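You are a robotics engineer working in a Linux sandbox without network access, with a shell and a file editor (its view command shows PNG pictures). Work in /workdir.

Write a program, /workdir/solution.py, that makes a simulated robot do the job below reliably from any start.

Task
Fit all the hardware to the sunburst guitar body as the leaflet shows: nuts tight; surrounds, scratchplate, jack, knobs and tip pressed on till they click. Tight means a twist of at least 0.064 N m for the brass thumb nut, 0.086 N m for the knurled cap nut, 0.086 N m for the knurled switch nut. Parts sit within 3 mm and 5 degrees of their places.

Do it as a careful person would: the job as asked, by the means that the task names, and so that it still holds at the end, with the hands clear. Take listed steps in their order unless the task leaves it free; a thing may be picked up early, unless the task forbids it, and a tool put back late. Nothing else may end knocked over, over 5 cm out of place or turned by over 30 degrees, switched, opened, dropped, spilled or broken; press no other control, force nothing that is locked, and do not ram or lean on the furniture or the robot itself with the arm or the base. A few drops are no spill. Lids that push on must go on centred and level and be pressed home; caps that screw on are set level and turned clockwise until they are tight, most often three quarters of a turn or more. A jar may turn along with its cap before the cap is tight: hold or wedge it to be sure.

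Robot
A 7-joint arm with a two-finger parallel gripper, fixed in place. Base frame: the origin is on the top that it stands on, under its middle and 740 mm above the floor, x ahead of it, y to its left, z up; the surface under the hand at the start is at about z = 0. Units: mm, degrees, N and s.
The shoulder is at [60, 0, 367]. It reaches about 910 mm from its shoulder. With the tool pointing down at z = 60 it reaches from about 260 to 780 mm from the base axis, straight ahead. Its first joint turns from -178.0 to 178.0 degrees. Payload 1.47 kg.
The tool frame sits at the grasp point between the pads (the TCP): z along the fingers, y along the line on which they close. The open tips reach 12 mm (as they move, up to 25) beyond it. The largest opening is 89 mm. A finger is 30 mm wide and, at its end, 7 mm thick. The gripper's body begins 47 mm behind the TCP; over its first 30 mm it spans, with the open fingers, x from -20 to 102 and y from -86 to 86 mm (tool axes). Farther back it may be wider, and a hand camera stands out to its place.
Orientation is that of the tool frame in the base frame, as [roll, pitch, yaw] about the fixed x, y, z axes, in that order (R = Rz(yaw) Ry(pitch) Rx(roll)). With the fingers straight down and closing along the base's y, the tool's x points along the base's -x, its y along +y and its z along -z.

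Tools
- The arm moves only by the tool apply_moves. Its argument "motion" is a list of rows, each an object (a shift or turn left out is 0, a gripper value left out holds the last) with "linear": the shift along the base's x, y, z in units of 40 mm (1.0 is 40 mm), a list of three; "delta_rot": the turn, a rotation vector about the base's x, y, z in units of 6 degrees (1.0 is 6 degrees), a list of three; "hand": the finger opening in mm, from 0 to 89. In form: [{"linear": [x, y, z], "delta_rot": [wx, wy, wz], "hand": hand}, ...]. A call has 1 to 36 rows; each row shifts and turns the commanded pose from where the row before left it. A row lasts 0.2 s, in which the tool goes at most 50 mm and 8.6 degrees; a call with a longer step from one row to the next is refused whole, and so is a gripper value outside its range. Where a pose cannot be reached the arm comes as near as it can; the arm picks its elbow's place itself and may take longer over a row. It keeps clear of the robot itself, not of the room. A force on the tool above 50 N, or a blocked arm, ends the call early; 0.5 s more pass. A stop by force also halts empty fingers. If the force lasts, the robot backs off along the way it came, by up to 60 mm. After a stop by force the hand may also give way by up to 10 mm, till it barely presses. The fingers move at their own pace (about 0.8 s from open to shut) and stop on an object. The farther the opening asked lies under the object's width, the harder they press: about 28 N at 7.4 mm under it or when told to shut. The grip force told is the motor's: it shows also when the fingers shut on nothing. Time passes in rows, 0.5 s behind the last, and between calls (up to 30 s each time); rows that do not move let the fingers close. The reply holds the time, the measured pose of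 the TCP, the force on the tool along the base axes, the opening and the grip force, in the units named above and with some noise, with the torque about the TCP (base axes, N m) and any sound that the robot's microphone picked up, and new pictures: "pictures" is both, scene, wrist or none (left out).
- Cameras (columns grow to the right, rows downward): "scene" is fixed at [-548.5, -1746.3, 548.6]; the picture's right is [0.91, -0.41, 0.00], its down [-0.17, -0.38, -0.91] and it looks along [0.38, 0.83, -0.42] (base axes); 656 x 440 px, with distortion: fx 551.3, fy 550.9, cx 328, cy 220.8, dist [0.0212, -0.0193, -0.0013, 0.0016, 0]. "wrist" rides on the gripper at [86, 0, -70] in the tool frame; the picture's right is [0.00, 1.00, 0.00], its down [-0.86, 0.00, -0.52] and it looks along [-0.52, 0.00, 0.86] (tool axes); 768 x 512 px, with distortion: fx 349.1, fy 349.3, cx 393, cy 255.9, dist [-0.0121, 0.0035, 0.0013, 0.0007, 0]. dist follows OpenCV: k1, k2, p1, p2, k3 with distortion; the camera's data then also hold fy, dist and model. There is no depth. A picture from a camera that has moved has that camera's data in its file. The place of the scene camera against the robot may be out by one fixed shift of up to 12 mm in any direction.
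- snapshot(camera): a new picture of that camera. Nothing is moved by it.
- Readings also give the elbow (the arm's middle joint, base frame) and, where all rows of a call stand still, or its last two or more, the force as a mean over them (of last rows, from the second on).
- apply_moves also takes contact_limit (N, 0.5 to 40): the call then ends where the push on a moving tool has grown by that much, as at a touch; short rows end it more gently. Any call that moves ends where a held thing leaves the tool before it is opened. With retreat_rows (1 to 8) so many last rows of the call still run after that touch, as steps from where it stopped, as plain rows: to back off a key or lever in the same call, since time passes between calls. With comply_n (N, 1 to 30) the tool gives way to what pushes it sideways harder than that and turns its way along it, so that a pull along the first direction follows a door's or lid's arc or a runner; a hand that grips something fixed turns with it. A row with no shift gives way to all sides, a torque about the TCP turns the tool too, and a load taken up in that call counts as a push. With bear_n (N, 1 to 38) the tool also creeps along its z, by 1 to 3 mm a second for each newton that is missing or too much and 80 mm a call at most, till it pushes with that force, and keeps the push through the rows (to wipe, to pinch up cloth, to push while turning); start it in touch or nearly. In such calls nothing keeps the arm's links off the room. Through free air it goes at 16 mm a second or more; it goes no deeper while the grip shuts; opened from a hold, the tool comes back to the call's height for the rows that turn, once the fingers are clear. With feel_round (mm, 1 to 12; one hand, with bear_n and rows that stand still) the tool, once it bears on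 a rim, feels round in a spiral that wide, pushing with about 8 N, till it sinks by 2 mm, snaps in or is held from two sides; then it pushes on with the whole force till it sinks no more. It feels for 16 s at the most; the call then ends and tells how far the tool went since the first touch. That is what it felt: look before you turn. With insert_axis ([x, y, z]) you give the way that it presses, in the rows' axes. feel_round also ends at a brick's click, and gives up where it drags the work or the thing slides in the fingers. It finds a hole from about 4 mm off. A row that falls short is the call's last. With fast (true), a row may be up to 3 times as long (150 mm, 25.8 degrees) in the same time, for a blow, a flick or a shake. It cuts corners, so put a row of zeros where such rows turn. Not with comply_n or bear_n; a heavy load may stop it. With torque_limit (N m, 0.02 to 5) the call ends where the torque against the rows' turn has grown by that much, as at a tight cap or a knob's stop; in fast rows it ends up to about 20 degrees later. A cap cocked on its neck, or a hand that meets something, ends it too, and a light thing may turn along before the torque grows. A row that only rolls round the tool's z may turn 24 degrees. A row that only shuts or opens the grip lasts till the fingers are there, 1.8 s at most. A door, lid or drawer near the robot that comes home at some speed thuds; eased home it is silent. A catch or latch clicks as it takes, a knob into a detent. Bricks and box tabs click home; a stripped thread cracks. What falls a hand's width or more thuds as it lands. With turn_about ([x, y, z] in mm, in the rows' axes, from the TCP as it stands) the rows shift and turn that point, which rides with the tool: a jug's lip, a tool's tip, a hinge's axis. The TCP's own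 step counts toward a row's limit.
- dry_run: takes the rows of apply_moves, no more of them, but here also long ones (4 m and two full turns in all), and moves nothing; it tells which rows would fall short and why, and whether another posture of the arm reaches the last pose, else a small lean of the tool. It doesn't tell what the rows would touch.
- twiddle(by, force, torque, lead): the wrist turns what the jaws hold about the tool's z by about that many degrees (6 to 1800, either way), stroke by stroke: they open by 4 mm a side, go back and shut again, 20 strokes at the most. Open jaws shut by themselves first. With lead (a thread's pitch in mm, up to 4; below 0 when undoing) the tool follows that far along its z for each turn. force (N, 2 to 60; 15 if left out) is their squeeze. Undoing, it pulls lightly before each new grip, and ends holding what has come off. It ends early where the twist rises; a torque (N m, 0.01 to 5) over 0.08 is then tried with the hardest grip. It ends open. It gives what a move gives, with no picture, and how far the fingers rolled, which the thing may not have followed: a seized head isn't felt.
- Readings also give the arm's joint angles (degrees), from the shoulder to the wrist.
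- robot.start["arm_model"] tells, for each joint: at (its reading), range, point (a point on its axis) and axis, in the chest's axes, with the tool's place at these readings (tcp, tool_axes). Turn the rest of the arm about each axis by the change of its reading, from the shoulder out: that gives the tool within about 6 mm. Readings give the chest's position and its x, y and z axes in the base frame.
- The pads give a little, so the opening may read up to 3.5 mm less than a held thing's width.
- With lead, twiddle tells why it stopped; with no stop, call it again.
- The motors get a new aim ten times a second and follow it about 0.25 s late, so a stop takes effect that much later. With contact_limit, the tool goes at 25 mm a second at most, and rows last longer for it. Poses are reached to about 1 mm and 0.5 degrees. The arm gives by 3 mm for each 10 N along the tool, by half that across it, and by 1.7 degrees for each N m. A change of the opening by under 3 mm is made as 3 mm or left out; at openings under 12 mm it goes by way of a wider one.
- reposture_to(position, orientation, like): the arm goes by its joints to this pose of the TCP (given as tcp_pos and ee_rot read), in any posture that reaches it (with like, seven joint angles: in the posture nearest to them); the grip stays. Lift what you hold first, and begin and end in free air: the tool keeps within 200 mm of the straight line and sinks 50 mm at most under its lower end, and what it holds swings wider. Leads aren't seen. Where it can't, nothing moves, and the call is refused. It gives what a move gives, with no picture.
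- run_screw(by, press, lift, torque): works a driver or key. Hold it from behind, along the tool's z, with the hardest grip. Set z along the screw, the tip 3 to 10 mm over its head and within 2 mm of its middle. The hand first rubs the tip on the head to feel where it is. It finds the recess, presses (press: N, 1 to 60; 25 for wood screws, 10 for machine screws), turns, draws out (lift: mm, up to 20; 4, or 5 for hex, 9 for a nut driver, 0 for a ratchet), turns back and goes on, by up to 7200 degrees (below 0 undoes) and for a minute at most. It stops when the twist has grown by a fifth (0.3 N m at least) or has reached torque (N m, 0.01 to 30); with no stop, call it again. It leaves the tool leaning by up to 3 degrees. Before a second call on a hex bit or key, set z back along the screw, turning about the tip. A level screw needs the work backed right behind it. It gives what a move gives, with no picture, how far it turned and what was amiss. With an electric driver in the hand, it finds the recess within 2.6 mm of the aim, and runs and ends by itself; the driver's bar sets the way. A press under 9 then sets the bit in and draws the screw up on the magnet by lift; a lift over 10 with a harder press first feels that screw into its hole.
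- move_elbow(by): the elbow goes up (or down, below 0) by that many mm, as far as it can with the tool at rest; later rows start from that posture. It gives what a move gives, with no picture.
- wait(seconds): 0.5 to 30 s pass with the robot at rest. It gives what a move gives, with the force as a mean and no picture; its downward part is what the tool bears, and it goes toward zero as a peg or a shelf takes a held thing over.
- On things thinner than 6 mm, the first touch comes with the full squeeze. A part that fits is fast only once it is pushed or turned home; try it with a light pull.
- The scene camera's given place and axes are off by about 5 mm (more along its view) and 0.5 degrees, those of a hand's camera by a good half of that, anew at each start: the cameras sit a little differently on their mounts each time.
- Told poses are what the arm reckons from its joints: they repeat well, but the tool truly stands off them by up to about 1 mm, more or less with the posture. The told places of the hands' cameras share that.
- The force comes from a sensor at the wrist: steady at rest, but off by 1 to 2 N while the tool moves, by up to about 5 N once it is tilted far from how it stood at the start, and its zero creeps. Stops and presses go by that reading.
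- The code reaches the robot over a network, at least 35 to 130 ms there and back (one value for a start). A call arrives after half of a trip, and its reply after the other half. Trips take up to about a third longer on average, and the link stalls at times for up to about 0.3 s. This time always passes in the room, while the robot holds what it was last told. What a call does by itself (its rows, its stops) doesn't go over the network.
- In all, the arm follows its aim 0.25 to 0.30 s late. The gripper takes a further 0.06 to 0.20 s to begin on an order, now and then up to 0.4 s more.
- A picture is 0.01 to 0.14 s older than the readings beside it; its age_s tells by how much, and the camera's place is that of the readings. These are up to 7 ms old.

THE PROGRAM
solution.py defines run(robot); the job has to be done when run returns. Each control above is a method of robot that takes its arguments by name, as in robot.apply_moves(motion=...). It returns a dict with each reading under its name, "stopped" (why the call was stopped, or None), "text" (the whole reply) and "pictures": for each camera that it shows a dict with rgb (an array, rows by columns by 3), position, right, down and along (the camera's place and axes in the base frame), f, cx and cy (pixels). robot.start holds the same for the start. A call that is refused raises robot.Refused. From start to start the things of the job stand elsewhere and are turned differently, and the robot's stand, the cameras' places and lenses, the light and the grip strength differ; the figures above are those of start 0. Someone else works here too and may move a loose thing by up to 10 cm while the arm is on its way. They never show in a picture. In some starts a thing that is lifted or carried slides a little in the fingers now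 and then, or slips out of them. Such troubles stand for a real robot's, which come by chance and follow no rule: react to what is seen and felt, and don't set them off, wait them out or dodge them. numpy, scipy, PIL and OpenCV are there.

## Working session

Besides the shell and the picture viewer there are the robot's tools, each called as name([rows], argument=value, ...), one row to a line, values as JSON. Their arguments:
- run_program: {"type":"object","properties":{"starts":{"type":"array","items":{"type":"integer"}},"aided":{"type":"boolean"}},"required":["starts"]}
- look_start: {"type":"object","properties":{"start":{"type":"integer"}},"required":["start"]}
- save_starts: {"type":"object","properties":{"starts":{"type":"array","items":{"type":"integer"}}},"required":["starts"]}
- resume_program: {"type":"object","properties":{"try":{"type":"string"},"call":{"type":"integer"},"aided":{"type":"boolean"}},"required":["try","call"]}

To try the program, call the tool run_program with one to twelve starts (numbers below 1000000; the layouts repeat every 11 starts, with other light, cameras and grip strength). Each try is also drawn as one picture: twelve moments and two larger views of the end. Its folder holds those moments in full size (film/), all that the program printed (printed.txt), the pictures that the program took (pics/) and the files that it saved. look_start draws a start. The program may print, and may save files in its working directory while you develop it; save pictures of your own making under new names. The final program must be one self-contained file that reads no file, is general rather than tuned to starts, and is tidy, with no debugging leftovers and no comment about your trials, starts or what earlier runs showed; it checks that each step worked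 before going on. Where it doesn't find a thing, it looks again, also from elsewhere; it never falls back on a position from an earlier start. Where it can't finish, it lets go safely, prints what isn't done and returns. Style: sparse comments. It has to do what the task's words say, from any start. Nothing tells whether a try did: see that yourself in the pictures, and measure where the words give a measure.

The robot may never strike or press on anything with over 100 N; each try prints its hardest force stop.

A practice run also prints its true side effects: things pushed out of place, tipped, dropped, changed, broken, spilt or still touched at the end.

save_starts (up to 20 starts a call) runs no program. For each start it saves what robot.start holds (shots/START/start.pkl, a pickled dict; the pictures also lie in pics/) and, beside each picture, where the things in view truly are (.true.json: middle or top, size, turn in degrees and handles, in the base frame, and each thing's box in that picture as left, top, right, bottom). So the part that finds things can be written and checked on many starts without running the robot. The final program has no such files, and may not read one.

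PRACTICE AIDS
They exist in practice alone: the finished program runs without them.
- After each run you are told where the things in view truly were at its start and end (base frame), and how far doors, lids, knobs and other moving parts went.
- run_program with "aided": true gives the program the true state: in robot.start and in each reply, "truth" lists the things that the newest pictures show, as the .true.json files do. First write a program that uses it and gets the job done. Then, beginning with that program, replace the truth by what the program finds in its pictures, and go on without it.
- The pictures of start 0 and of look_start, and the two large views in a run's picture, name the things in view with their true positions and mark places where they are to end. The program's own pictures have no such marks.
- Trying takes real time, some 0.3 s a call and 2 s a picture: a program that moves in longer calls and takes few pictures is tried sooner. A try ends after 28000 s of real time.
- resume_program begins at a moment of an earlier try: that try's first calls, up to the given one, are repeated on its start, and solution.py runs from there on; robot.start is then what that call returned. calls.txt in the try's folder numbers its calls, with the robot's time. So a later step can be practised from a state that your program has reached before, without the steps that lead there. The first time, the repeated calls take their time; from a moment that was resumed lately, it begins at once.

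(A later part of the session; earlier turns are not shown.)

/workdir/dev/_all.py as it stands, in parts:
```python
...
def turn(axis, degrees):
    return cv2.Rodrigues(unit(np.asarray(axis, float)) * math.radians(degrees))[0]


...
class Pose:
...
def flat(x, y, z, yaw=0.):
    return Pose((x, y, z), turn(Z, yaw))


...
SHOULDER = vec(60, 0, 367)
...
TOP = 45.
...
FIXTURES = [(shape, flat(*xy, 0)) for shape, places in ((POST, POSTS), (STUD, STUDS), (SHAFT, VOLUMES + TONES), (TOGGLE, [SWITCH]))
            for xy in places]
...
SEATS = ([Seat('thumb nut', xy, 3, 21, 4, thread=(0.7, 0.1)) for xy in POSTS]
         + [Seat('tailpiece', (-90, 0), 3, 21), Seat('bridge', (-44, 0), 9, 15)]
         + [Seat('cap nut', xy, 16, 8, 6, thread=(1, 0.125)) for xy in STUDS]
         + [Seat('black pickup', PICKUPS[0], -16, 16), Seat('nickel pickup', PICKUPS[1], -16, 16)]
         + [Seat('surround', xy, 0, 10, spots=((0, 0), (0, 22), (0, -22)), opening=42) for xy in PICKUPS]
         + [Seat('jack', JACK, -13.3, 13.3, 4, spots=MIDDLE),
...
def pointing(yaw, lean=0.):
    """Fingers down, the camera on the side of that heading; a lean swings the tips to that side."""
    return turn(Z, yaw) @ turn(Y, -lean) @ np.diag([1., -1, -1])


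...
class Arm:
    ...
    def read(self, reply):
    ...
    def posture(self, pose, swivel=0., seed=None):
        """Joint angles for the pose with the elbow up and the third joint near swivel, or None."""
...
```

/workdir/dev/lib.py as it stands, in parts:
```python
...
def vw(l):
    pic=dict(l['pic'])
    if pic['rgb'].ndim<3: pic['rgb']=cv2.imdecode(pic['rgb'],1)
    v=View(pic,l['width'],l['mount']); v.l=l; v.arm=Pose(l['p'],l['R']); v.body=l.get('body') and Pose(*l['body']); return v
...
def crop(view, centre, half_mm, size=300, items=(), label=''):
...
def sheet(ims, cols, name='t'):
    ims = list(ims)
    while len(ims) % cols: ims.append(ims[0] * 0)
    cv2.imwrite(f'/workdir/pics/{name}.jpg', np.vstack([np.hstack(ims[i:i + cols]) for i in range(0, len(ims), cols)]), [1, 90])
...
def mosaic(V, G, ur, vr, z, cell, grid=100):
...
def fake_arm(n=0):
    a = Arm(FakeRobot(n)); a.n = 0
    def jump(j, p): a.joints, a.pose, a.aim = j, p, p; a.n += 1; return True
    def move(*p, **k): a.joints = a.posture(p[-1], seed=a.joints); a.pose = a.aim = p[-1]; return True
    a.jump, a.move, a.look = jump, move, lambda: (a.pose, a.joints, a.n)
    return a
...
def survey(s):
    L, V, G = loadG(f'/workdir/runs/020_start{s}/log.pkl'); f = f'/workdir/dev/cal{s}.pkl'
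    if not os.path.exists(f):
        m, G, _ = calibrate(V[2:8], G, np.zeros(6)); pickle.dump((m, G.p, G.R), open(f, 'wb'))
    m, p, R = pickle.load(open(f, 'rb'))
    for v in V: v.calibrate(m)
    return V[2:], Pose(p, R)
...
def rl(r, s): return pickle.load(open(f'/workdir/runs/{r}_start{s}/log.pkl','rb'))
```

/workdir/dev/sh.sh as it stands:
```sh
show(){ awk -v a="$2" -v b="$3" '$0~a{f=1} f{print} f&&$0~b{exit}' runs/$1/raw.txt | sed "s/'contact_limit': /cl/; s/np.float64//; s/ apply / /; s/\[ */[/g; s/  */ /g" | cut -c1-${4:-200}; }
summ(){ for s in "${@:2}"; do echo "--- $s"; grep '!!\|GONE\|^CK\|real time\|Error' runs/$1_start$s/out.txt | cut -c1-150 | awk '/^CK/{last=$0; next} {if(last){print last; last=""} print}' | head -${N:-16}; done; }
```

View /workdir/pics/t.jpg

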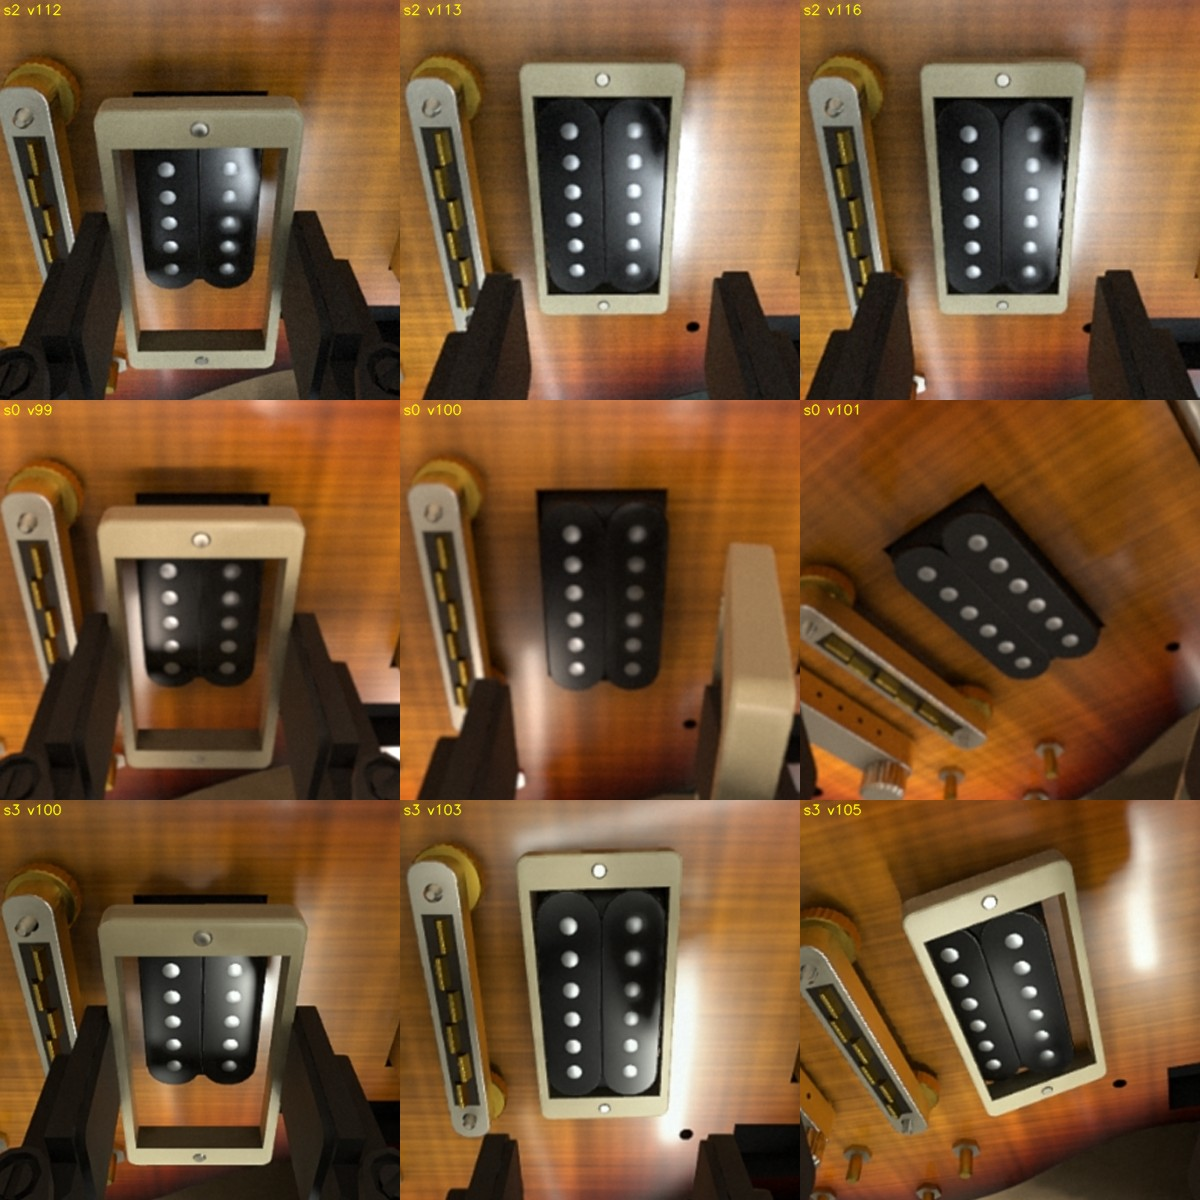

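```bash
cd /workdir && . dev/sh.sh; grep -n 'press\|^==' runs/029_start0/out.txt | cut -c1-170 | head -24; show 029_start0 'insert off' 'gap v' 170 | tail -9; grep -n 'snap' runs/02[678]_start0/raw.txt | sed 's/  */ /g' | cut -c1-260 | head
```

```text
2:== surround
10:== surround
16:  press clicks 2 stages [(4, 9.3, 1), (14, 9.6, 1), (24, 9.3, 1), (33, 8.0, 2)]
19:== jack
25:  press clicks 3 stages [(4, 12.9, 2), (14, 12.9, 2), (27, 9.2, 3)]
28:== battery
36:  press clicks 3 stages [(4, 8.3, 3), (16, 1.2, 3), (26, 1.2, 3), (36, 1.2, 3)]
39:== scratchplate
49:  press clicks 4 stages [(4, 7.5, 3), (16, 7.4, 3), (25, 6.1, 4)]
52:== washer
60:== switch nut
73:== gold knob
81:  press clicks 5 stages [(4, 20.0, 4), (16, 19.9, 4), (26, 18.5, 5)]
84:== gold knob
90:  press clicks 6 stages [(4, 20.0, 5), (16, 19.9, 5), (25, 18.7, 6)]
93:== black knob
102:  press clicks 7 stages [(4, 20.2, 6), (16, 20.1, 6), (26, 18.8, 7)]
105:== black knob
131:== black knob
157:== black knob
183:== black knob
209:== black knob
235:== black knob
261:== black knob
## insert off [0.5 0.9 1.5] F[-0.4 -0.7 5.4] clicks 1
23 t1296 1 55.0 -> [2.6 -1.9 24.1] [179.9 -0.1 -0.1] F [1. -2.8 -0.9] Mz -0.02 w 54.4 
24 t1299 12 [0. 0. 55.6] {cl8} -> [1. -1.7 79.9] [180. -0.2 0.2] F [0.5 0.5 0.3] Mz 0.02 w 54.8 
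25 t1300 1 {'pictures': 'wrist'} -> [0.9 -1.7 79.7] [180. -0.2 0.2] F [0.4 0.6 0.3] Mz 0.02 w 54.8 
## gap v6 0.1 [true-est [0.7 0.1 0. ] t0]
runs/026_start0/raw.txt:265:218 t1297 apply 17 [ 0. 0. -20.] {'contact_limit': np.float64(37.2)} -> [ 0.6 -0.5 23.6] [180. 0. 0.] F [0.4 0.2 0.2] Mz 0.02 w 46.0 heard: snap ; stopped in row 13: CONTACT 
runs/026_start0/raw.txt:297:242 t1337 apply 3 {'bear_n': 8, 'feel_round': 4} -> [91.1 -0.9 25.6] [179.9 0. 0.5] F [1.6 0.5 0.8] Mz 0.0 w 46.0 the tool went since the first touch: [0.0, -0.5, -0.8] ; heard: snap ; stopped in row 3: it sank and bears again, or i
runs/026_start0/raw.txt:339:275 t1404 apply 17 [ 0. 0. -20.] {'contact_limit': np.float64(37.3)} -> [-158.4 -53.1 33.5] [179.6 0.1 60.4] F [-1.2 0.5 2.2] Mz 0.02 w 0.0 heard: snap ; stopped in row 16: CONTACT 
runs/027_start0/raw.txt:118:97 t1605 apply 17 [ 0. 0. -20.] {'contact_limit': np.float64(37.7)} -> [ 92.9 -67.8 30.3] [-179.8 0.1 29.7] F [-0.5 0.8 2.4] Mz 0.03 w 0.0 heard: snap ; stopped in row 13: CONTACT 
runs/027_start0/raw.txt:298:244 t2014 apply 17 [ 0. 0. -20.] {'contact_limit': np.float64(37.6)} -> [-88.5 -79.9 42.9] [-180. 0.1 60.3] F [-0.3 0.7 1.9] Mz 0.0 w 0.0 heard: snap ; stopped in row 13: CONTACT 
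runs/027_start0/raw.txt:341:277 t2079 apply 17 [ 0. 0. -20.] {'contact_limit': np.float64(37.3)} -> [-38.5 -87.5 42.9] [179.9 0.2 30.6] F [-1.8 -1.7 11.1] Mz 0.01 w 0.0 heard: snap ; stopped in row 11: CONTACT 
runs/027_start0/raw.txt:408:333 t2199 apply 3 {'bear_n': 8, 'feel_round': 4} -> [-121.4 -113.7 31.2] [179.3 -1.6 59.7] F [ 0.2 0.3 -0.9] Mz 0.05 w 24.0 the tool went since the first touch: [-1.0, -0.6, -1.2] ; heard: snap ; stopped in row 3: it sank and bears 
runs/027_start0/raw.txt:443:359 t2247 apply 17 [ 0. 0. -20.] {'contact_limit': np.float64(33.7)} -> [ -68.6 -121.8 25.7] [179.8 -0.2 45. ] F [ 1.1 0.8 -2.9] Mz 0.0 w 24.4 heard: snap ; stops so far: 1, the hardest at 95 N ; stopped in row 13: the force on the 
runs/028_start0/raw.txt:23:20 t2435 apply 10 {'bear_n': 14} -> [148.7 78.2 44. ] [-179.8 0.2 -4.6] F [-6. 6.5 13.7] Mz 0.01 w 11.6 heard: snap ; stops so far: 1, the hardest at 95 N 
```

```bash
cd /workdir && . dev/sh.sh; sed -n '/CK n=1/,/v59/p' runs/030_start1/out.txt | cut -c1-190 | head -20; show 030_start1 'CK n=1' '!! gap' 210 | tail -n +14 | cut -c1-230 | tail -32
```

```text
CK n=1 t=394.9 call=133 real=508 cpu=53
== thumb nut
  inspect v45 thumb nut [ 348.9 -111.7   12.9] t0 s0.58 [true-est [ 0.7 -1.   0.1] t0]
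  take thumb nut lean 0>0 roll -42 bite 4.8 w19.2 miss [-0.2  0.  -0.2]
  aim v47 held [-0.2 -0.2 25.4] t0.2 s0.71 [true-est [ 0.1  1.3 -0.5] t0] body [-0.3 -0. ] 0.04 s0.60
  aim v48 held [ 0.4 -0.  25.4] t0.4 s0.65 [true-est [ 0.4  0.5 -0.6] t0] body [-0.3  0.3] -0.04 s0.54
  insert off [ 0.5 -0.5  4.4] F[-0.8 -1.5  0.3] clicks 0
  screw False off [ 5.  -9.6 -3.2]
  !! gap t494 v49: the guitar body is not where it was
  spot_guitar [ 4.4 -7.8 45. ] 2.5
  look_about v55 [-44.3 -36.6   0. ] missing []
== thumb nut
  inspect v58 thumb nut [-38.1 -47.   53.7] t0 s0.48 [true-est [0.3 0.2 0.3] t0]
  !! leave t554 v59: the thumb nut is stuck
144 t414 1 {'pictures': 'wrist'} -> [348.1 -111.2 45.8] [179.9 -0.1 -104.9] F [0.2 -0.3 -0.5] Mz 0.0 w 28.4 
145 t416 10 [-0. -0.1 -46.1] {cl6.0} -> [348.5 -111.1 -0.3] [179.9 0. -105.2] F [-0.1 -0.2 -0.3] Mz 0.0 w 28.4 
146 t418 5 [-0.1 0.2 -9. ] {cl4.0} -> [348.3 -111.8 -9.5] [179.9 0. -105.3] F [0.3 -0.2 -0.2] Mz 0.01 w 28.4 
147 t419 1 0.0 -> [348.4 -111.6 -9.4] [179.9 0. -104.8] F [0.4 -0.4 0. ] Mz 0.01 w 19.2 
148 t422 12 [0. 0. 55.1] {cl8} -> [347.9 -112.1 45.9] [179.9 0. -104.9] F [0.1 -0.3 -0.5] Mz 0.01 w 19.2 
## take thumb nut lean 0>0 roll -42 bite 4.8 w19.2 miss [-0.2 0. -0.2]
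149 t425 repos 0 -> [196.9 155.3 155. ] [-180. -0.1 -11.5] F [0.2 -0.2 -0.5] Mz 0.01 w 19.2 [-14 -3 3 144 0 39 0]
150 t427 repos 0 -> [-44.2 -36.7 87.9] [-179.8 0.1 45.3] F [0.1 -0.1 -0.6] Mz 0.01 w 19.2 [41 -17 0 173 0 24 -5]
151 t428 1 {'pictures': 'wrist'} -> [-44.3 -36.4 88. ] [-179.8 0.1 45.3] F [0.1 -0.2 -0.6] Mz 0.01 w 19.2 
## aim v47 held [-0.2 -0.2 25.4] t0.2 s0.71 [true-est [0.1 1.3 -0.5] t0] body [-0.3 -0. ] 0.04 s0.60
152 t430 5 [-0.1 0.4 -22.6] {cl8} -> [-43.4 -36.6 64.9] [179.8 -0.4 45.8] F [0.4 -0.4 -0.4] Mz 0.01 w 19.2 
153 t431 1 {'pictures': 'wrist'} -> [-43.4 -36.6 65.1] [179.8 -0.4 45.8] F [0.4 -0.4 -0.3] Mz 0.01 w 19.2 
## aim v48 held [0.4 -0. 25.4] t0.4 s0.65 [true-est [0.4 0.5 -0.6] t0] body [-0.3 0.3] -0.04 s0.54
154 t432 3 [-0.2 0.2 -10.7] {cl6} -> [-44.7 -37.5 54.3] [-179.9 0.2 45.3] F [0.2 -0.4 -0.4] Mz 0.01 w 19.2 
155 t435 11 [0.2 -1. -21.9] {cl4.0} -> [-43.2 -37.8 32.8] [-179.8 0.3 45.3] F [-0.8 -1.5 0.3] Mz 0.02 w 19.2 stopped in row 11: CONTACT 
## insert off [0.5 -0.5 4.4] F[-0.8 -1.5 0.3] clicks 0
156 t442 twidd 0 {'by': 74.90013025521728, 'force': 15, 'lead': 0.7, 'torque': 0.1} -> [-43.6 -37.9 32.6] [179.9 0.1 -29.5] F [0.3 -0.5 -0.4] Mz 0.01 w 29.2 fingers rolled: 75.0 ; strokes: 2 [47 2 -6 173 2 6 69
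157 t446 18 [0. 0. -4.6] -> [-43.8 -37.8 27.3] [179.8 0. 120.5] F [0.1 -0.6 -0.3] Mz 0.01 w 29.2 
158 t454 twidd 0 {'by': 150.10117745223673, 'force': 15, 'lead': 0.7, 'torque': 0.1} -> [-43. -36.8 26.4] [179.9 -0.1 -29.8] F [0.1 -0.5 -0.4] Mz 0.01 w 29.2 fingers rolled: 150.0 ; strokes: 2 [53 4 -10 172 9 4
159 t459 18 [0. 0. 1.6] -> [-42.5 -37. 28.3] [-179.9 0.3 120.7] F [0.1 -0.2 -0.3] Mz 0.0 w 29.2 
160 t467 twidd 0 {'by': 150.30065385532194, 'force': 15, 'lead': 0.7, 'torque': 0.1} -> [-43.5 -38.1 28.4] [179.7 0.1 -30. ] F [0.2 -0.5 -0.5] Mz 0.01 w 29.2 fingers rolled: 150.0 ; strokes: 2 [46 4 -4 172 3 4 
161 t471 18 -> [-43.5 -38.6 28.6] [-179.8 -0.2 120.5] F [0.1 -0.5 -0.6] Mz 0.0 w 29.2 
162 t479 twidd 0 {'by': 150.10187558535523, 'force': 15, 'lead': 0.7, 'torque': 0.1} -> [-43.7 -36.4 28.3] [-179.9 0. -29.3] F [0.2 -0.6 -0.5] Mz 0.01 w 29.7 fingers rolled: 150.0 ; strokes: 2 [45 4 -4 172 3 4 
163 t484 18 -> [-43.5 -37.3 29. ] [179.7 0.3 120.4] F [0.3 -0.6 -0.4] Mz 0.01 w 29.7 
164 t489 twidd 0 {'by': 150.0027482557406, 'force': 15, 'lead': 0.7, 'torque': 0.1} -> [-38.6 -46.9 25.2] [-180. 0.1 60.3] F [-2.3 -2.6 0. ] Mz -0.01 w 19.7 stops so far: 1, the hardest at 67 N ; stopped: the f
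## screw False off [5. -9.6 -3.2]
165 t490 1 28.5 -> [-38.7 -46.8 25.2] [-180. 0. 60.8] F [0.1 -0.5 -0.4] Mz 0.01 w 28.4 stops so far: 1, the hardest at 67 N 
166 t493 13 [0. 0. 62.5] {cl8} -> [-38.7 -46.7 87.4] [-180. 0. 60.8] F [0. -0.6 -0.5] Mz 0.01 w 28.4 stops so far: 1, the hardest at 67 N 
167 t494 1 {'pictures': 'wrist'} -> [-38.7 -46.7 87.3] [-180. 0. 60.8] F [0.1 -0.6 -0.4] Mz 0.01 w 28.4 stops so far: 1, the hardest at 67 N 
## !! gap t494 v49: the guitar body is not where it was
```

```bash
cd /workdir && grep '^164 ' runs/030_start1/raw.txt | sed 's/  */ /g' | cut -c200-; python3 - <<'E'
exec(open('/workdir/dev/lib.py').read())
a=fake_arm(0); print(a.limits.T)
for z in (30,73):
  for r in (200,230,260,290,320,350,400):
    o=[]
    for sw in (0,20,40):
        q=a.posture(Pose(SHOULDER*[1,1,0]+turn(Z,34)@X*r+Z*z,pointing(34)),sw)
        o.append('-' if q is None else str(np.round(q).astype(int)))
    print(z,r,*o)
E
for s in 0 1 2 3 7 10; do echo $s $(grep twidd runs/030_start$s/raw.txt | grep -o '\[[ 0-9-]*\]$' | tr -d '[]' | awk 'NR%6==1{printf "%s/%s/%s ", $3,$4,$6}'); done
```

```text
pped: the force on the tool passed its limit at 67 N (the readings are from after the stop); the commanded pose is now the measured one ; fingers rolled: 40.0 ; strokes: 1 [ 29 4 8 174 -14 2 -10]
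[[-175. -116. -175.   -3. -175.  -95. -175.]
 [ 175.  118.  175.  181.  175.  178.  175.]]
30 200 - [ 27  19  11 177  13 -16 -10] [ 20  20  21 176  25 -17 -19]
30 230 [ 34  19   0 172   0 -11   0] [ 30  19   7 172  11 -11  -8] [ 27  19  13 172  22 -11 -16]
30 260 [ 34  19   0 167   0  -7   0] [ 34  19   0 167   0  -7   0] [ 35  20  -6 167 -18  -7  13]
30 290 [ 34  21   0 162   0  -3   0] [ 32  21  -1 162 -11  -3   8] [ 28  21  -3 160 -34  -2  26]
30 320 [ 34  22   0 157   0   1   0] [ 29  23   1 156 -16   1  12] [ 20  23   5 154 -39   3  30]
30 350 [ 34  24   0 151   0   5   0] [ 26  25   4 150 -17   5  13] [ 14  26  12 148 -39   8  30]
30 400 [ 34  28   0 141   0  10   0] [ 23  29   8 141 -19  11  14] [  8  31  19 139 -40  15  30]
73 200 - - -
73 230 [ 34   2   0 176   0   3   0] [ 15   2  17 176  -8   3   5] [ -1   2  29 175 -18   3  12]
73 260 [ 34   5   0 170   0   5   0] [ 15   5  14 170 -14   5  10] [ -2   6  28 169 -27   6  19]
73 290 [ 34   8   0 165   0   7   0] [ 16   9  14 164 -15   8  11] [ -1  10  27 163 -30   9  21]
73 320 [ 34  11   0 159   0  10   0] [ 16  12  14 158 -16  10  12] [ -2  14  29 157 -32  12  23]
73 350 [ 34  15   0 153   0  12   0] [ 16  15  14 153 -16  13  12] [ -1  17  28 151 -32  15  24]
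73 400 [ 34  20   0 143   0  17   0] [ 17  21  14 143 -17  18  12] [  0  24  29 141 -33  21  24]
0 -11/153/14 -6/153/13 -6/153/13 -8/165/7 -4/165/7 9/165/7 -4/148/18 -3/148/18 -6/161/14 4/161/12 6/161/12
1 -11/162/9 -6/161/9 -5/161/9 -4/172/4
2 -10/135/22 -3/135/20 -2/134/21 -4/145/17 -1/144/17 13/144/17 -3/127/27 -1/127/26 -9/138/23 3/138/22 5/138/22
3 8/154/13 9/154/12 9/154/12 8/164/8 13/164/8 27/163/9 14/148/18 16/147/18 5/159/15 21/159/13 22/159/13
7 -11/148/16 -6/148/15 -5/147/15 -5/159/10 -1/159/10 10/159/10 -2/142/20 0/142/20 -8/154/17 3/154/15 4/154/15
10 -6/148/16 11/147/16 12/147/16 9/158/10 13/157/11 29/156/13 13/140/21 15/140/21 16/151/18 22/151/17 23/151/17
```

```bash
cd /workdir && . dev/sh.sh; show 030_start7 'CK n=8' '== surround xx' 330 | head -16 | tail -9; echo; sed -n '/CK n=3/,/v77/p' runs/030_start10/out.txt | cut -c1-170; echo; show 030_start10 'CK n=6' 'xx' 330 | head -16 | tail -10
```

```text
470 t1448 repos 0 -> [-442.4 8.9 31.8] [179.4 -3. 125.9] F [3.9 -6.6 2.7] Mz 0.14 w 88.8 [63 57 3 73 0 48 -62]
471 t1449 1 {'pictures': 'wrist'} -> [-442.4 9.1 31.7] [179.3 -2.9 126.1] F [3.9 -6.8 2.6] Mz 0.12 w 88.8 
## inspect v108 surround [-445.3 0.9 4. ] t0 s0.71 [true-est [0.2 0.7 0. ] t0]
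472 t1451 1 55.0 -> [-442.1 8.7 31.1] [179.5 -2.7 126.1] F [3.4 -7. 1.9] Mz 0.19 w 54.8 
473 t1452 repos 0 -> [-432.4 -16.2 28.3] [177.8 -3.9 112.4] F [1.1 -0.4 -2.1] Mz -0.01 w 54.8 stops so far: 1, the hardest at 60 N ; stopped: the force on the tool passed its limit at 60 N (the readings are from after the stop); the commanded pose is now the measured one [63 52 4 84 -3 40 -44]
## !! take t1452 v108: the way is barred
474 t1453 1 89.0 -> [-432. -14.9 29.9] [178.9 -3. 110.5] F [1.3 0.2 -0.9] Mz -0.01 w 88.8 stops so far: 1, the hardest at 60 N 
475 t1456 repos 0 -> [-16. 17.8 158.7] [-180. -11.1 -10.4] F [1.2 0.2 -0.8] Mz -0.04 w 88.8 stops so far: 1, the hardest at 60 N [32 -16 3 159 -14 30 57]
476 t1457 1 {'pictures': 'wrist'} -> [-16.3 18. 158.7] [-180. -11.1 -10.4] F [1.3 0.3 -0.9] Mz -0.04 w 88.8 stops so far: 1, the hardest at 60 N 

CK n=3 t=780.2 call=249 real=871 cpu=66
== bridge
  inspect v63 bridge [340.7 278.7   5.2] t0 s0.64 [true-est [1.  0.1 1.8] t0]
  take bridge lean 0>0 roll -118 bite 8.5 w13.3 miss [-0.   0.   0.4]
  !! aim t830 v65: the guitar body is not where it was
  lay [ 489.8 -290.7    6.5] t0
  spot_guitar [ 0.3 -0.  45. ] 0.1
== bridge
  inspect v70 bridge [ 489.6 -290.8    5.2] t0 s0.76 [true-est [1.  0.5 1.8] t0]
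  take bridge lean 0>0 roll -90 bite 8.5 w12.9 miss [-0.1  0.  -0. ]
  aim v72 held [ 0.2 -0.7 26.5] t0.4 s0.69 [true-est [0.9 0.  0.9] t0] body [-0.1 -0. ] 0.12 s0.30
  aim v73 held [ 0.  -0.5 26.6] t0.2 s0.74 [true-est [-0.   0.1  1.1] t1] body [ 0.3 -0.1] 0.15 s0.31
  aim v74 held [ 0.1 -0.5 26.4] t0.1 s0.70 [true-est [0.5 0.2 1.9] t0] body [0.2 0. ] 0.15 s0.30
  aim v75 held [ 0.2 -0.6 26.4] t0.1 s0.72 [true-est [1.  0.6 1.4] t0] body [-0.2 -0.1] 0.09 s0.29
  aim v76 held [ 0.1 -0.7 26.1] t0.4 s0.69 [true-est [ 0.3 -0.1  1. ] t1] body [ 0.1 -0.1] 0.18 s0.30
  aim v77 held [-0.4 -0.8 26.1] t0.1 s0.72 [true-est [0.2 0.6 1.3] t1] body [-0.2 -0.4] 0.20 s0.30

565 t1681 1 {'pictures': 'wrist'} -> [-154.8 -255.3 36.4] [180. 18.8 137.5] F [0.4 0.4 0.1] Mz -0.03 w 88.8 
566 t1685 repos 0 -> [-151.9 -266.6 36. ] [180. 19.1 167.4] F [0.3 0.7 0.1] Mz -0.04 w 88.8 [83 41 59 131 -52 60 14]
567 t1686 1 {'pictures': 'wrist'} -> [-152. -266.7 36. ] [-180. 19. 167.2] F [0.4 0.7 0.1] Mz -0.04 w 88.8 
## inspect v127 black pickup [-131.9 -255.4 12.9] t0 s0.50 [true-est [0.3 0.3 0.1] t0]
568 t1691 1 47.0 -> [-152. -266.7 35.9] [-180. 19. 167.2] F [0.5 0.7 0.1] Mz -0.04 w 47.4 
## !! take t1691 v127: the way is barred
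569 t1693 1 89.0 -> [-152. -266.7 35.9] [-180. 19. 167.2] F [0.4 0.8 -0.1] Mz -0.04 w 88.8 
570 reposture_to REFUSED it found no way there; nothing moved
571 reposture_to REFUSED it found no way there; nothing moved
572 reposture_to REFUSED it found no way there; nothing moved
```

```bash
cd /workdir && python3 - <<'E'
exec(open('/workdir/dev/lib.py').read())
L=rl('030',7); a=vw(L[107]).rgb[:,:,::-1]; b=vw(L[106]).rgb[:,:,::-1]
s7=cv2.imread('shots/7/pics/000_scene.png'); s2=cv2.imread('shots/2/pics/000_scene.png')
R=lambda im:cv2.resize(im,(656,440))
sheet([R(a),R(b),s7,s2],2)
E
ls runs/030_start7/film
```

```text
00_0s.png
01_34s.png
02_85s.png
03_146s.png
04_235s.png
05_361s.png
06_567s.png
07_781s.png
08_966s.png
09_1142s.png
10_1419s.png
11_1621s.png
```

View /workdir/pics/t.jpg

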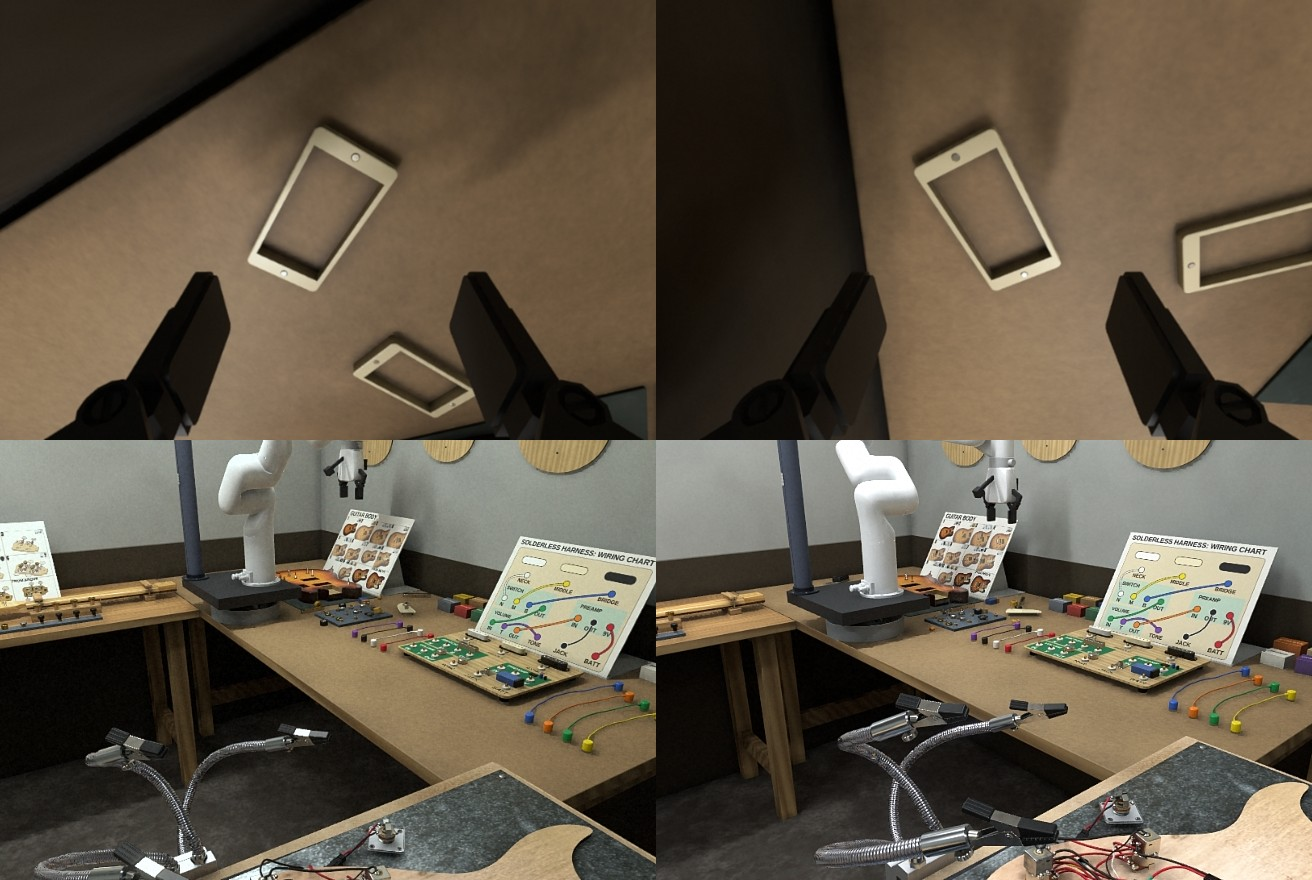

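```bash
cd /workdir && tail -45 dev/lib.py | cut -c1-220; python3 - <<'E'
exec(open('/workdir/dev/lib.py').read())
ims=[]
for s in range(11):
    V,G=survey(s); F=flat(*G.p[:2],TOP,G.yaw)
    im=mosaic(V,F,(-640,-420),(-500,400),0,2.,100); cv2.putText(im,str(s),(3,14),0,.5,(0,255,255)); ims.append(im)
    print(s,G.p.round(),round(G.yaw,1),end='; ')
sheet(ims,11)
E
```

```text
            px = v.project(pose(p)); seen &= v.clearance(px) > 2
            if seen.sum() < 3: continue
            nn = unit(v.project(pose(p + .1 * t)) - px)[:, ::-1] * [1, -1]
            off, wo = v.match(px[seen], nn[seen], span)
            A.append(np.c_[((v.project(pose(p + n)) - px) * nn).sum(1), ((v.project(pose(p + Z)) - px) * nn).sum(1)][seen]); b.append(off); w.append(wo)
        if not A: continue
        A, b, w = np.vstack(A), np.concatenate(b), np.concatenate(w); x = np.zeros(2)
        for _ in range(6):
            ww = w / (1 + ((b - A @ x) / .7) ** 2); x = np.linalg.solve(A.T @ (A * ww[:, None]) + np.eye(2), A.T @ (ww * b))
        print(f'   {kind} z={z} size={np.ptp(o,axis=0)} c={o.mean(0)} n={len(b)} worth={ww.mean():.2f} dr={x[0]:.2f} dz={x[1]:.2f}')
class FakeRobot:
    class Refused(Exception): pass
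    def __init__(s, n=0):
        s.start = pickle.load(open(f'/workdir/shots/{n}/start.pkl', 'rb'))
def fake_arm(n=0):
    a = Arm(FakeRobot(n)); a.n = 0
    def jump(j, p): a.joints, a.pose, a.aim = j, p, p; a.n += 1; return True
    def move(*p, **k): a.joints = a.posture(p[-1], seed=a.joints); a.pose = a.aim = p[-1]; return True
    a.jump, a.move, a.look = jump, move, lambda: (a.pose, a.joints, a.n)
    return a
TT = pickle.load(open('/workdir/dev/truth.pkl', 'rb'))
def survey(s):
    L, V, G = loadG(f'/workdir/runs/020_start{s}/log.pkl'); f = f'/workdir/dev/cal{s}.pkl'
    if not os.path.exists(f):
        m, G, _ = calibrate(V[2:8], G, np.zeros(6)); pickle.dump((m, G.p, G.R), open(f, 'wb'))
    m, p, R = pickle.load(open(f, 'rb'))
    for v in V: v.calibrate(m)
    return V[2:], Pose(p, R)
def best_views(V, c, n=3, margin=12):
    return sorted([v for v in V if v.clearance(v.project(c)) > margin], key=lambda v: norm(v.pose.p - c))[:n]
TN={'brass thumb nut':'thumb nut','knurled cap nut':'cap nut','knurled switch nut':'switch nut','black switch washer':'washer','gold volume knob':'gold knob','black tone knob':'black knob','amber switch tip':'tip','round
def truth_parts(s):
    T=[dict(t,kind=TN[t['name']]) for t in TT[s%11] if t['name'] in TN]
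    if s%11==2: T.append(dict(kind='jack',centre=[274.5,-9,11],tilt=0,yaw=0))
    return T
def fake_bench(s, cls=None):
    V,G=survey(s); a=fake_arm(s); b=(cls or Planner)(a); b.settle(G)
    F,tp,tR,white=pickle.load(open(f'/workdir/dev/found{s}.pkl','rb')); b.white=white; b.tray=Part(None,flat(*tp[:2],0,Pose(tp,tR).yaw),TRAY)
    b.loose=[Part(KINDS[n],Pose(p,R)) for n,p,R,m in F]
    for p in b.loose:
        if not p.kind.period:
            t=p.pose.tilt; t=0 if t<7 else 180 if t>173 else t; p.pose.R=turn(Z,heading(p.pose.axis))@turn(Y,t)
        b.ground(p)
    return b
def rl(r, s): return pickle.load(open(f'/workdir/runs/{r}_start{s}/log.pkl','rb'))
0 [336. 118.  45.] -90.2; 1 [285. 119.  45.] -89.5; 2 [334. 267.  45.] -89.6; 3 [119. 286.  45.] -45.1; 4 [117. 284.  45.] -45.1; 5 [154. 321.  45.] -45.0; 6 [154. 320.  45.] -44.9; 7 [335. 168.  45.] -90.0; 8 [151. 320.  45.] -44.6; 9 [117. 285.  45.] -45.2; 10 [ 82. 321.  45.] -45.0; 
```

View /workdir/pics/t.jpg

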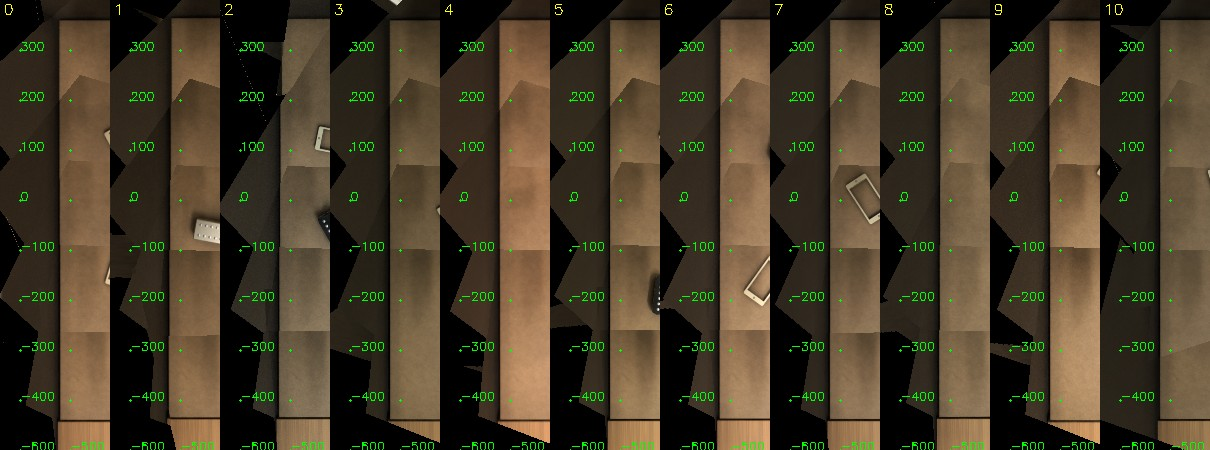

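```bash
cd /workdir; . dev/sh.sh; show 030_start10 'aim v73' 'aim v75' 200 | head -12;  python3 - <<'E'
exec(open('/workdir/dev/lib.py').read())
L=rl('030',10); ims=[]
for i in (65,73):
    v=vw(L[i]); b=v.body
    items=[(sh,b@p) for sh,p in FIXTURES]+[(s.kind.shape,b@s.place) for s in SEATS[:3]]
    ims.append(crop(v,b([-44,0,15]),100,600,items,label=f'v{i}'))
sheet(ims,2)
E
```

```text
## aim v73 held [0. -0.5 26.6] t0.2 s0.74 [true-est [-0. 0.1 1.1] t1] body [0.3 -0.1] 0.15 s0.31
306 t897 3 [-0.2 -0.7 -11.6] {cl6} -> [-43.6 0.9 61.1] [-179.9 0.4 45.3] F [0.5 0.3 3. ] Mz -0.01 w 12.9 stopped in row 3: CONTACT 
307 t898 6 [0. 0. 29.3] {cl8} -> [-43.9 0.1 89.5] [-179.9 0.4 45.2] F [0. 0.8 -0.3] Mz -0.01 w 12.9 
308 t899 1 {'pictures': 'wrist'} -> [-43.7 -0.1 89.2] [-179.9 0.4 45.3] F [0. 0.6 -0.6] Mz -0.01 w 12.9 
## aim v74 held [0.1 -0.5 26.4] t0.1 s0.70 [true-est [0.5 0.2 1.9] t0] body [0.2 0. ] 0.15 s0.30
309 t901 5 [0.3 0.2 -22.8] {cl8} -> [-43.3 0.1 66.9] [-179.9 0.3 45.3] F [-0.1 0.9 0.8] Mz 0.02 w 12.9 
310 t902 1 {'pictures': 'wrist'} -> [-43.2 0. 66.8] [-179.9 0.4 45.3] F [0.2 0.9 0.9] Mz 0.02 w 12.9 
## aim v75 held [0.2 -0.6 26.4] t0.1 s0.72 [true-est [1. 0.6 1.4] t0] body [-0.2 -0.1] 0.09 s0.29
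```

View /workdir/pics/t.jpg

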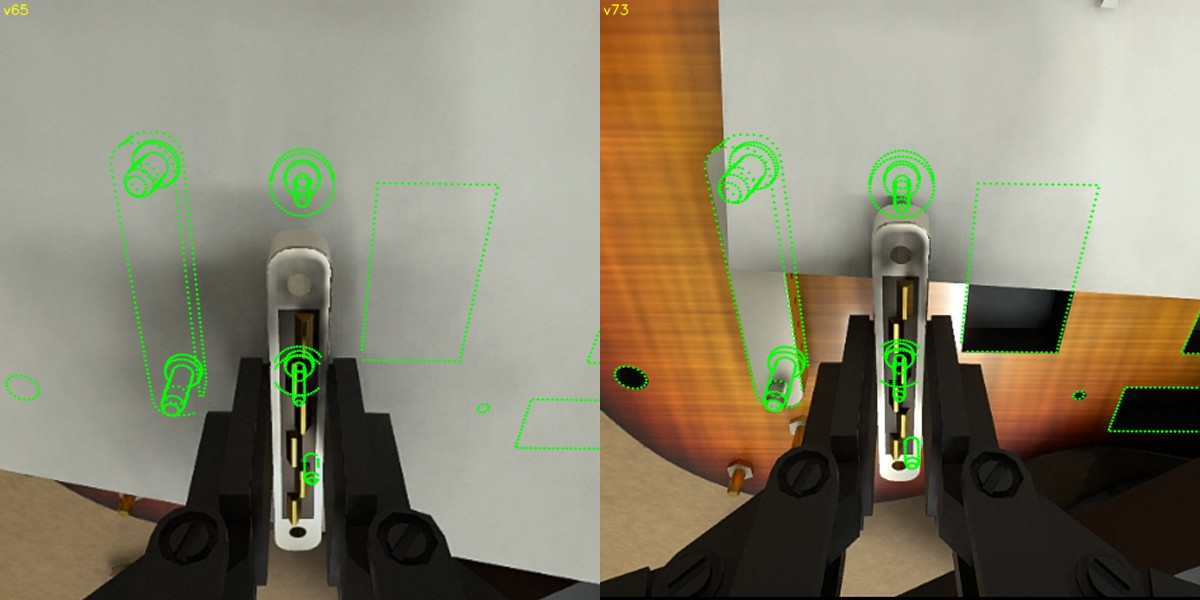

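```bash
cd /workdir && ls runs/030_start10/film; python3 - <<'E'
exec(open('/workdir/dev/lib.py').read())
L=rl('030',10); ims=[]
for i in (60,62,63,64,65,66,67,73,78,90,102,105):
    im=cv2.resize(vw(L[i]).rgb[:,:,::-1],(384,256)); cv2.putText(im,f"v{i} t{L[i]['time']:.0f}",(3,14),0,.5,(0,255,255)); ims.append(im)
sheet(ims,3)
E
```

```text
00_0s.png
01_53s.png
02_102s.png
03_200s.png
04_333s.png
05_556s.png
06_794s.png
07_1032s.png
08_1273s.png
09_1576s.png
10_1947s.png
11_2305s.png
```

View /workdir/pics/t.jpg

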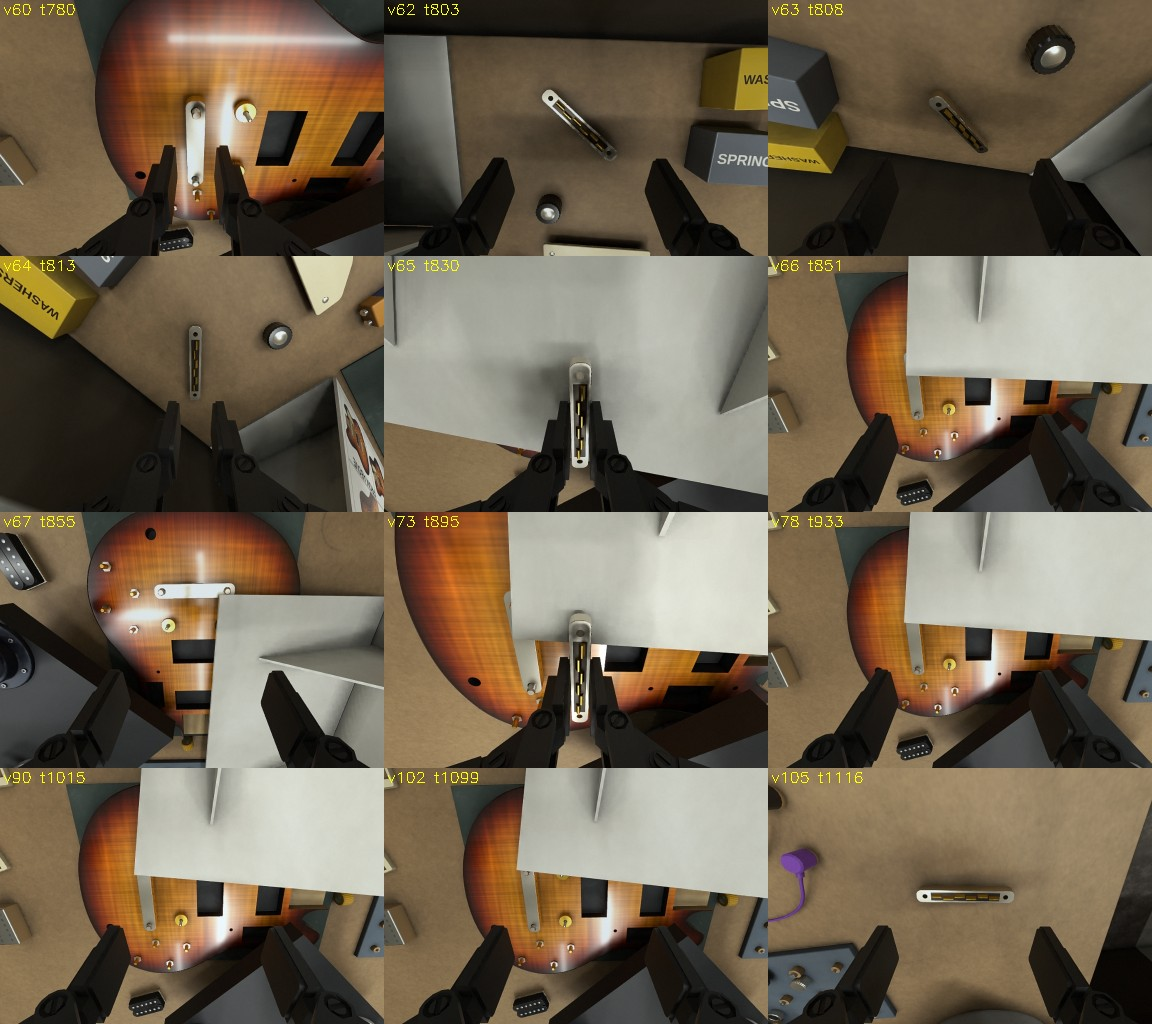

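```bash
cd /workdir && . dev/sh.sh; show 030_start10 'CK n=3' '!! aim' 200 | tail -n +3;  python3 - <<'E'
import cv2,numpy as np
ims=[cv2.imread(f'/workdir/runs/030_start10/film/{f}.png') for f in ('06_794s','07_1032s','08_1273s','11_2305s')]
print(ims[0].shape)
ims=[cv2.resize(i,(640,int(640*i.shape[0]/i.shape[1]))) for i in ims]
cv2.imwrite('/workdir/pics/t.jpg',np.vstack([np.hstack(ims[:2]),np.hstack(ims[2:])]))
E
```

```text
250 t782 1 89.0 -> [-89.5 23.3 84.7] [179.9 -0.7 45.1] F [0.2 0.4 0.2] Mz -0.01 w 88.8 
251 t784 repos 0 -> [-89.7 23.2 155.2] [-180. -0.8 45. ] F [0.3 0.4 0.4] Mz 0.0 w 88.8 [90 -2 4 142 -1 39 49]
252 t786 repos 0 -> [-81.3 16. 334.9] [179.8 -0.3 93.6] F [0.2 0.6 0.2] Mz 0.0 w 88.8 [91 -17 3 126 1 71 -1]
253 t788 repos 0 -> [94.7 128.8 334.8] [-180. -0.2 62.7] F [0.3 0.5 0.3] Mz 0.0 w 88.8 [61 -17 1 126 0 71 -1]
254 t790 repos 0 -> [304.5 133.7 334.5] [-179.7 0. 31.3] F [0.1 0.5 0.4] Mz -0.01 w 88.8 [32 -17 -1 126 0 71 0]
255 t794 repos 0 -> [340.7 278.9 102.3] [180. -1.3 -133.9] F [0.2 0.5 0.5] Mz 0.01 w 88.8 [33 28 -2 111 1 43 165]
256 t795 repos 0 -> [341. 279.9 33. ] [179.9 -1.3 -133.9] F [0.1 0.7 0.4] Mz 0.01 w 88.8 [31 37 0 110 0 34 166]
257 t796 1 {'pictures': 'wrist'} -> [340.9 279.3 32.7] [180. -1.3 -133.9] F [0.3 0.3 0.5] Mz 0.0 w 88.8 
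258 t800 repos 0 -> [307.2 134.1 155.2] [-179.9 -0.2 30.7] F [0.2 0.5 0.6] Mz -0.01 w 88.8 [27 -3 4 144 0 39 0]
259 t802 repos 0 -> [341.3 250.9 28.4] [-180. -21.2 46.3] F [0. 0.3 0.3] Mz -0.02 w 88.8 [14 32 15 135 5 -6 -25]
260 t803 1 {'pictures': 'wrist'} -> [341.3 250.7 28.2] [179.9 -21.2 46.3] F [0.1 0.2 0.5] Mz -0.01 w 88.8 
261 t805 repos 0 -> [311.6 132.5 155.9] [-179.9 -0.1 30.3] F [0.1 0.5 0.4] Mz -0.01 w 88.8 [25 -3 5 144 1 39 -1]
262 t808 repos 0 -> [346.8 256.1 28.9] [-179.9 18.6 -118.7] F [0. 0.4 0.6] Mz -0.01 w 88.8 [15 32 16 129 26 5 120]
263 t808 1 {'pictures': 'wrist'} -> [346.7 256. 29.1] [-179.8 18.6 -118.6] F [0.2 0.5 0.6] Mz -0.01 w 88.8 
## inspect v63 bridge [340.7 278.7 5.2] t0 s0.64 [true-est [1. 0.1 1.8] t0]
264 t811 1 22.0 -> [346.7 255.9 29. ] [-179.9 18.6 -118.6] F [0.1 0.6 0.4] Mz -0.01 w 21.8 
265 t812 repos 0 -> [341.1 277. 71.5] [179.9 -0.2 -86.6] F [0.5 0.4 0.6] Mz 0.0 w 21.8 [31 31 0 112 0 37 118]
266 t813 1 {'pictures': 'wrist'} -> [341.2 277.2 71.5] [179.8 -0.1 -86.8] F [0.3 0.4 0.5] Mz -0.01 w 21.8 
267 t817 17 [0.8 0.7 -81.1] {cl6.0} -> [340.8 277.8 -10.2] [-179.7 0.3 -86.8] F [0.2 0.5 0.5] Mz 0.0 w 21.8 
268 t819 5 [0.6 -0. -8.4] {cl4.0} -> [341.4 278.4 -18.2] [179.7 -0.1 -86.3] F [0.1 0.3 0.5] Mz 0.0 w 21.8 
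269 t820 1 0.0 -> [341.5 278.4 -18.3] [179.7 -0.1 -86.3] F [0. 0.2 0.6] Mz 0.0 w 13.3 
270 t824 18 [0. 0. 89.7] {cl8} -> [341.4 277.5 72. ] [179.7 -0.1 -86.3] F [0. 0.4 -0.3] Mz -0.01 w 13.3 
## take bridge lean 0>0 roll -118 bite 8.5 w13.3 miss [-0. 0. 0.4]
271 t827 repos 0 -> [102.4 130.6 275.2] [180. 0. 61.5] F [0.4 0.3 0.1] Mz 0.0 w 12.9 [60 -15 1 134 0 61 0]
272 t829 repos 0 -> [-43.7 -0.4 90.4] [-179.9 0. 45.5] F [0.4 0.2 0. ] Mz 0.0 w 13.3 [86 1 6 154 0 25 46]
273 t830 1 {'pictures': 'wrist'} -> [-43.6 0. 90.4] [-179.9 0. 45.5] F [0.3 0.4 -0.1] Mz -0.01 w 13.3 
## !! aim t830 v65: the guitar body is not where it was
(400, 640, 3)
```

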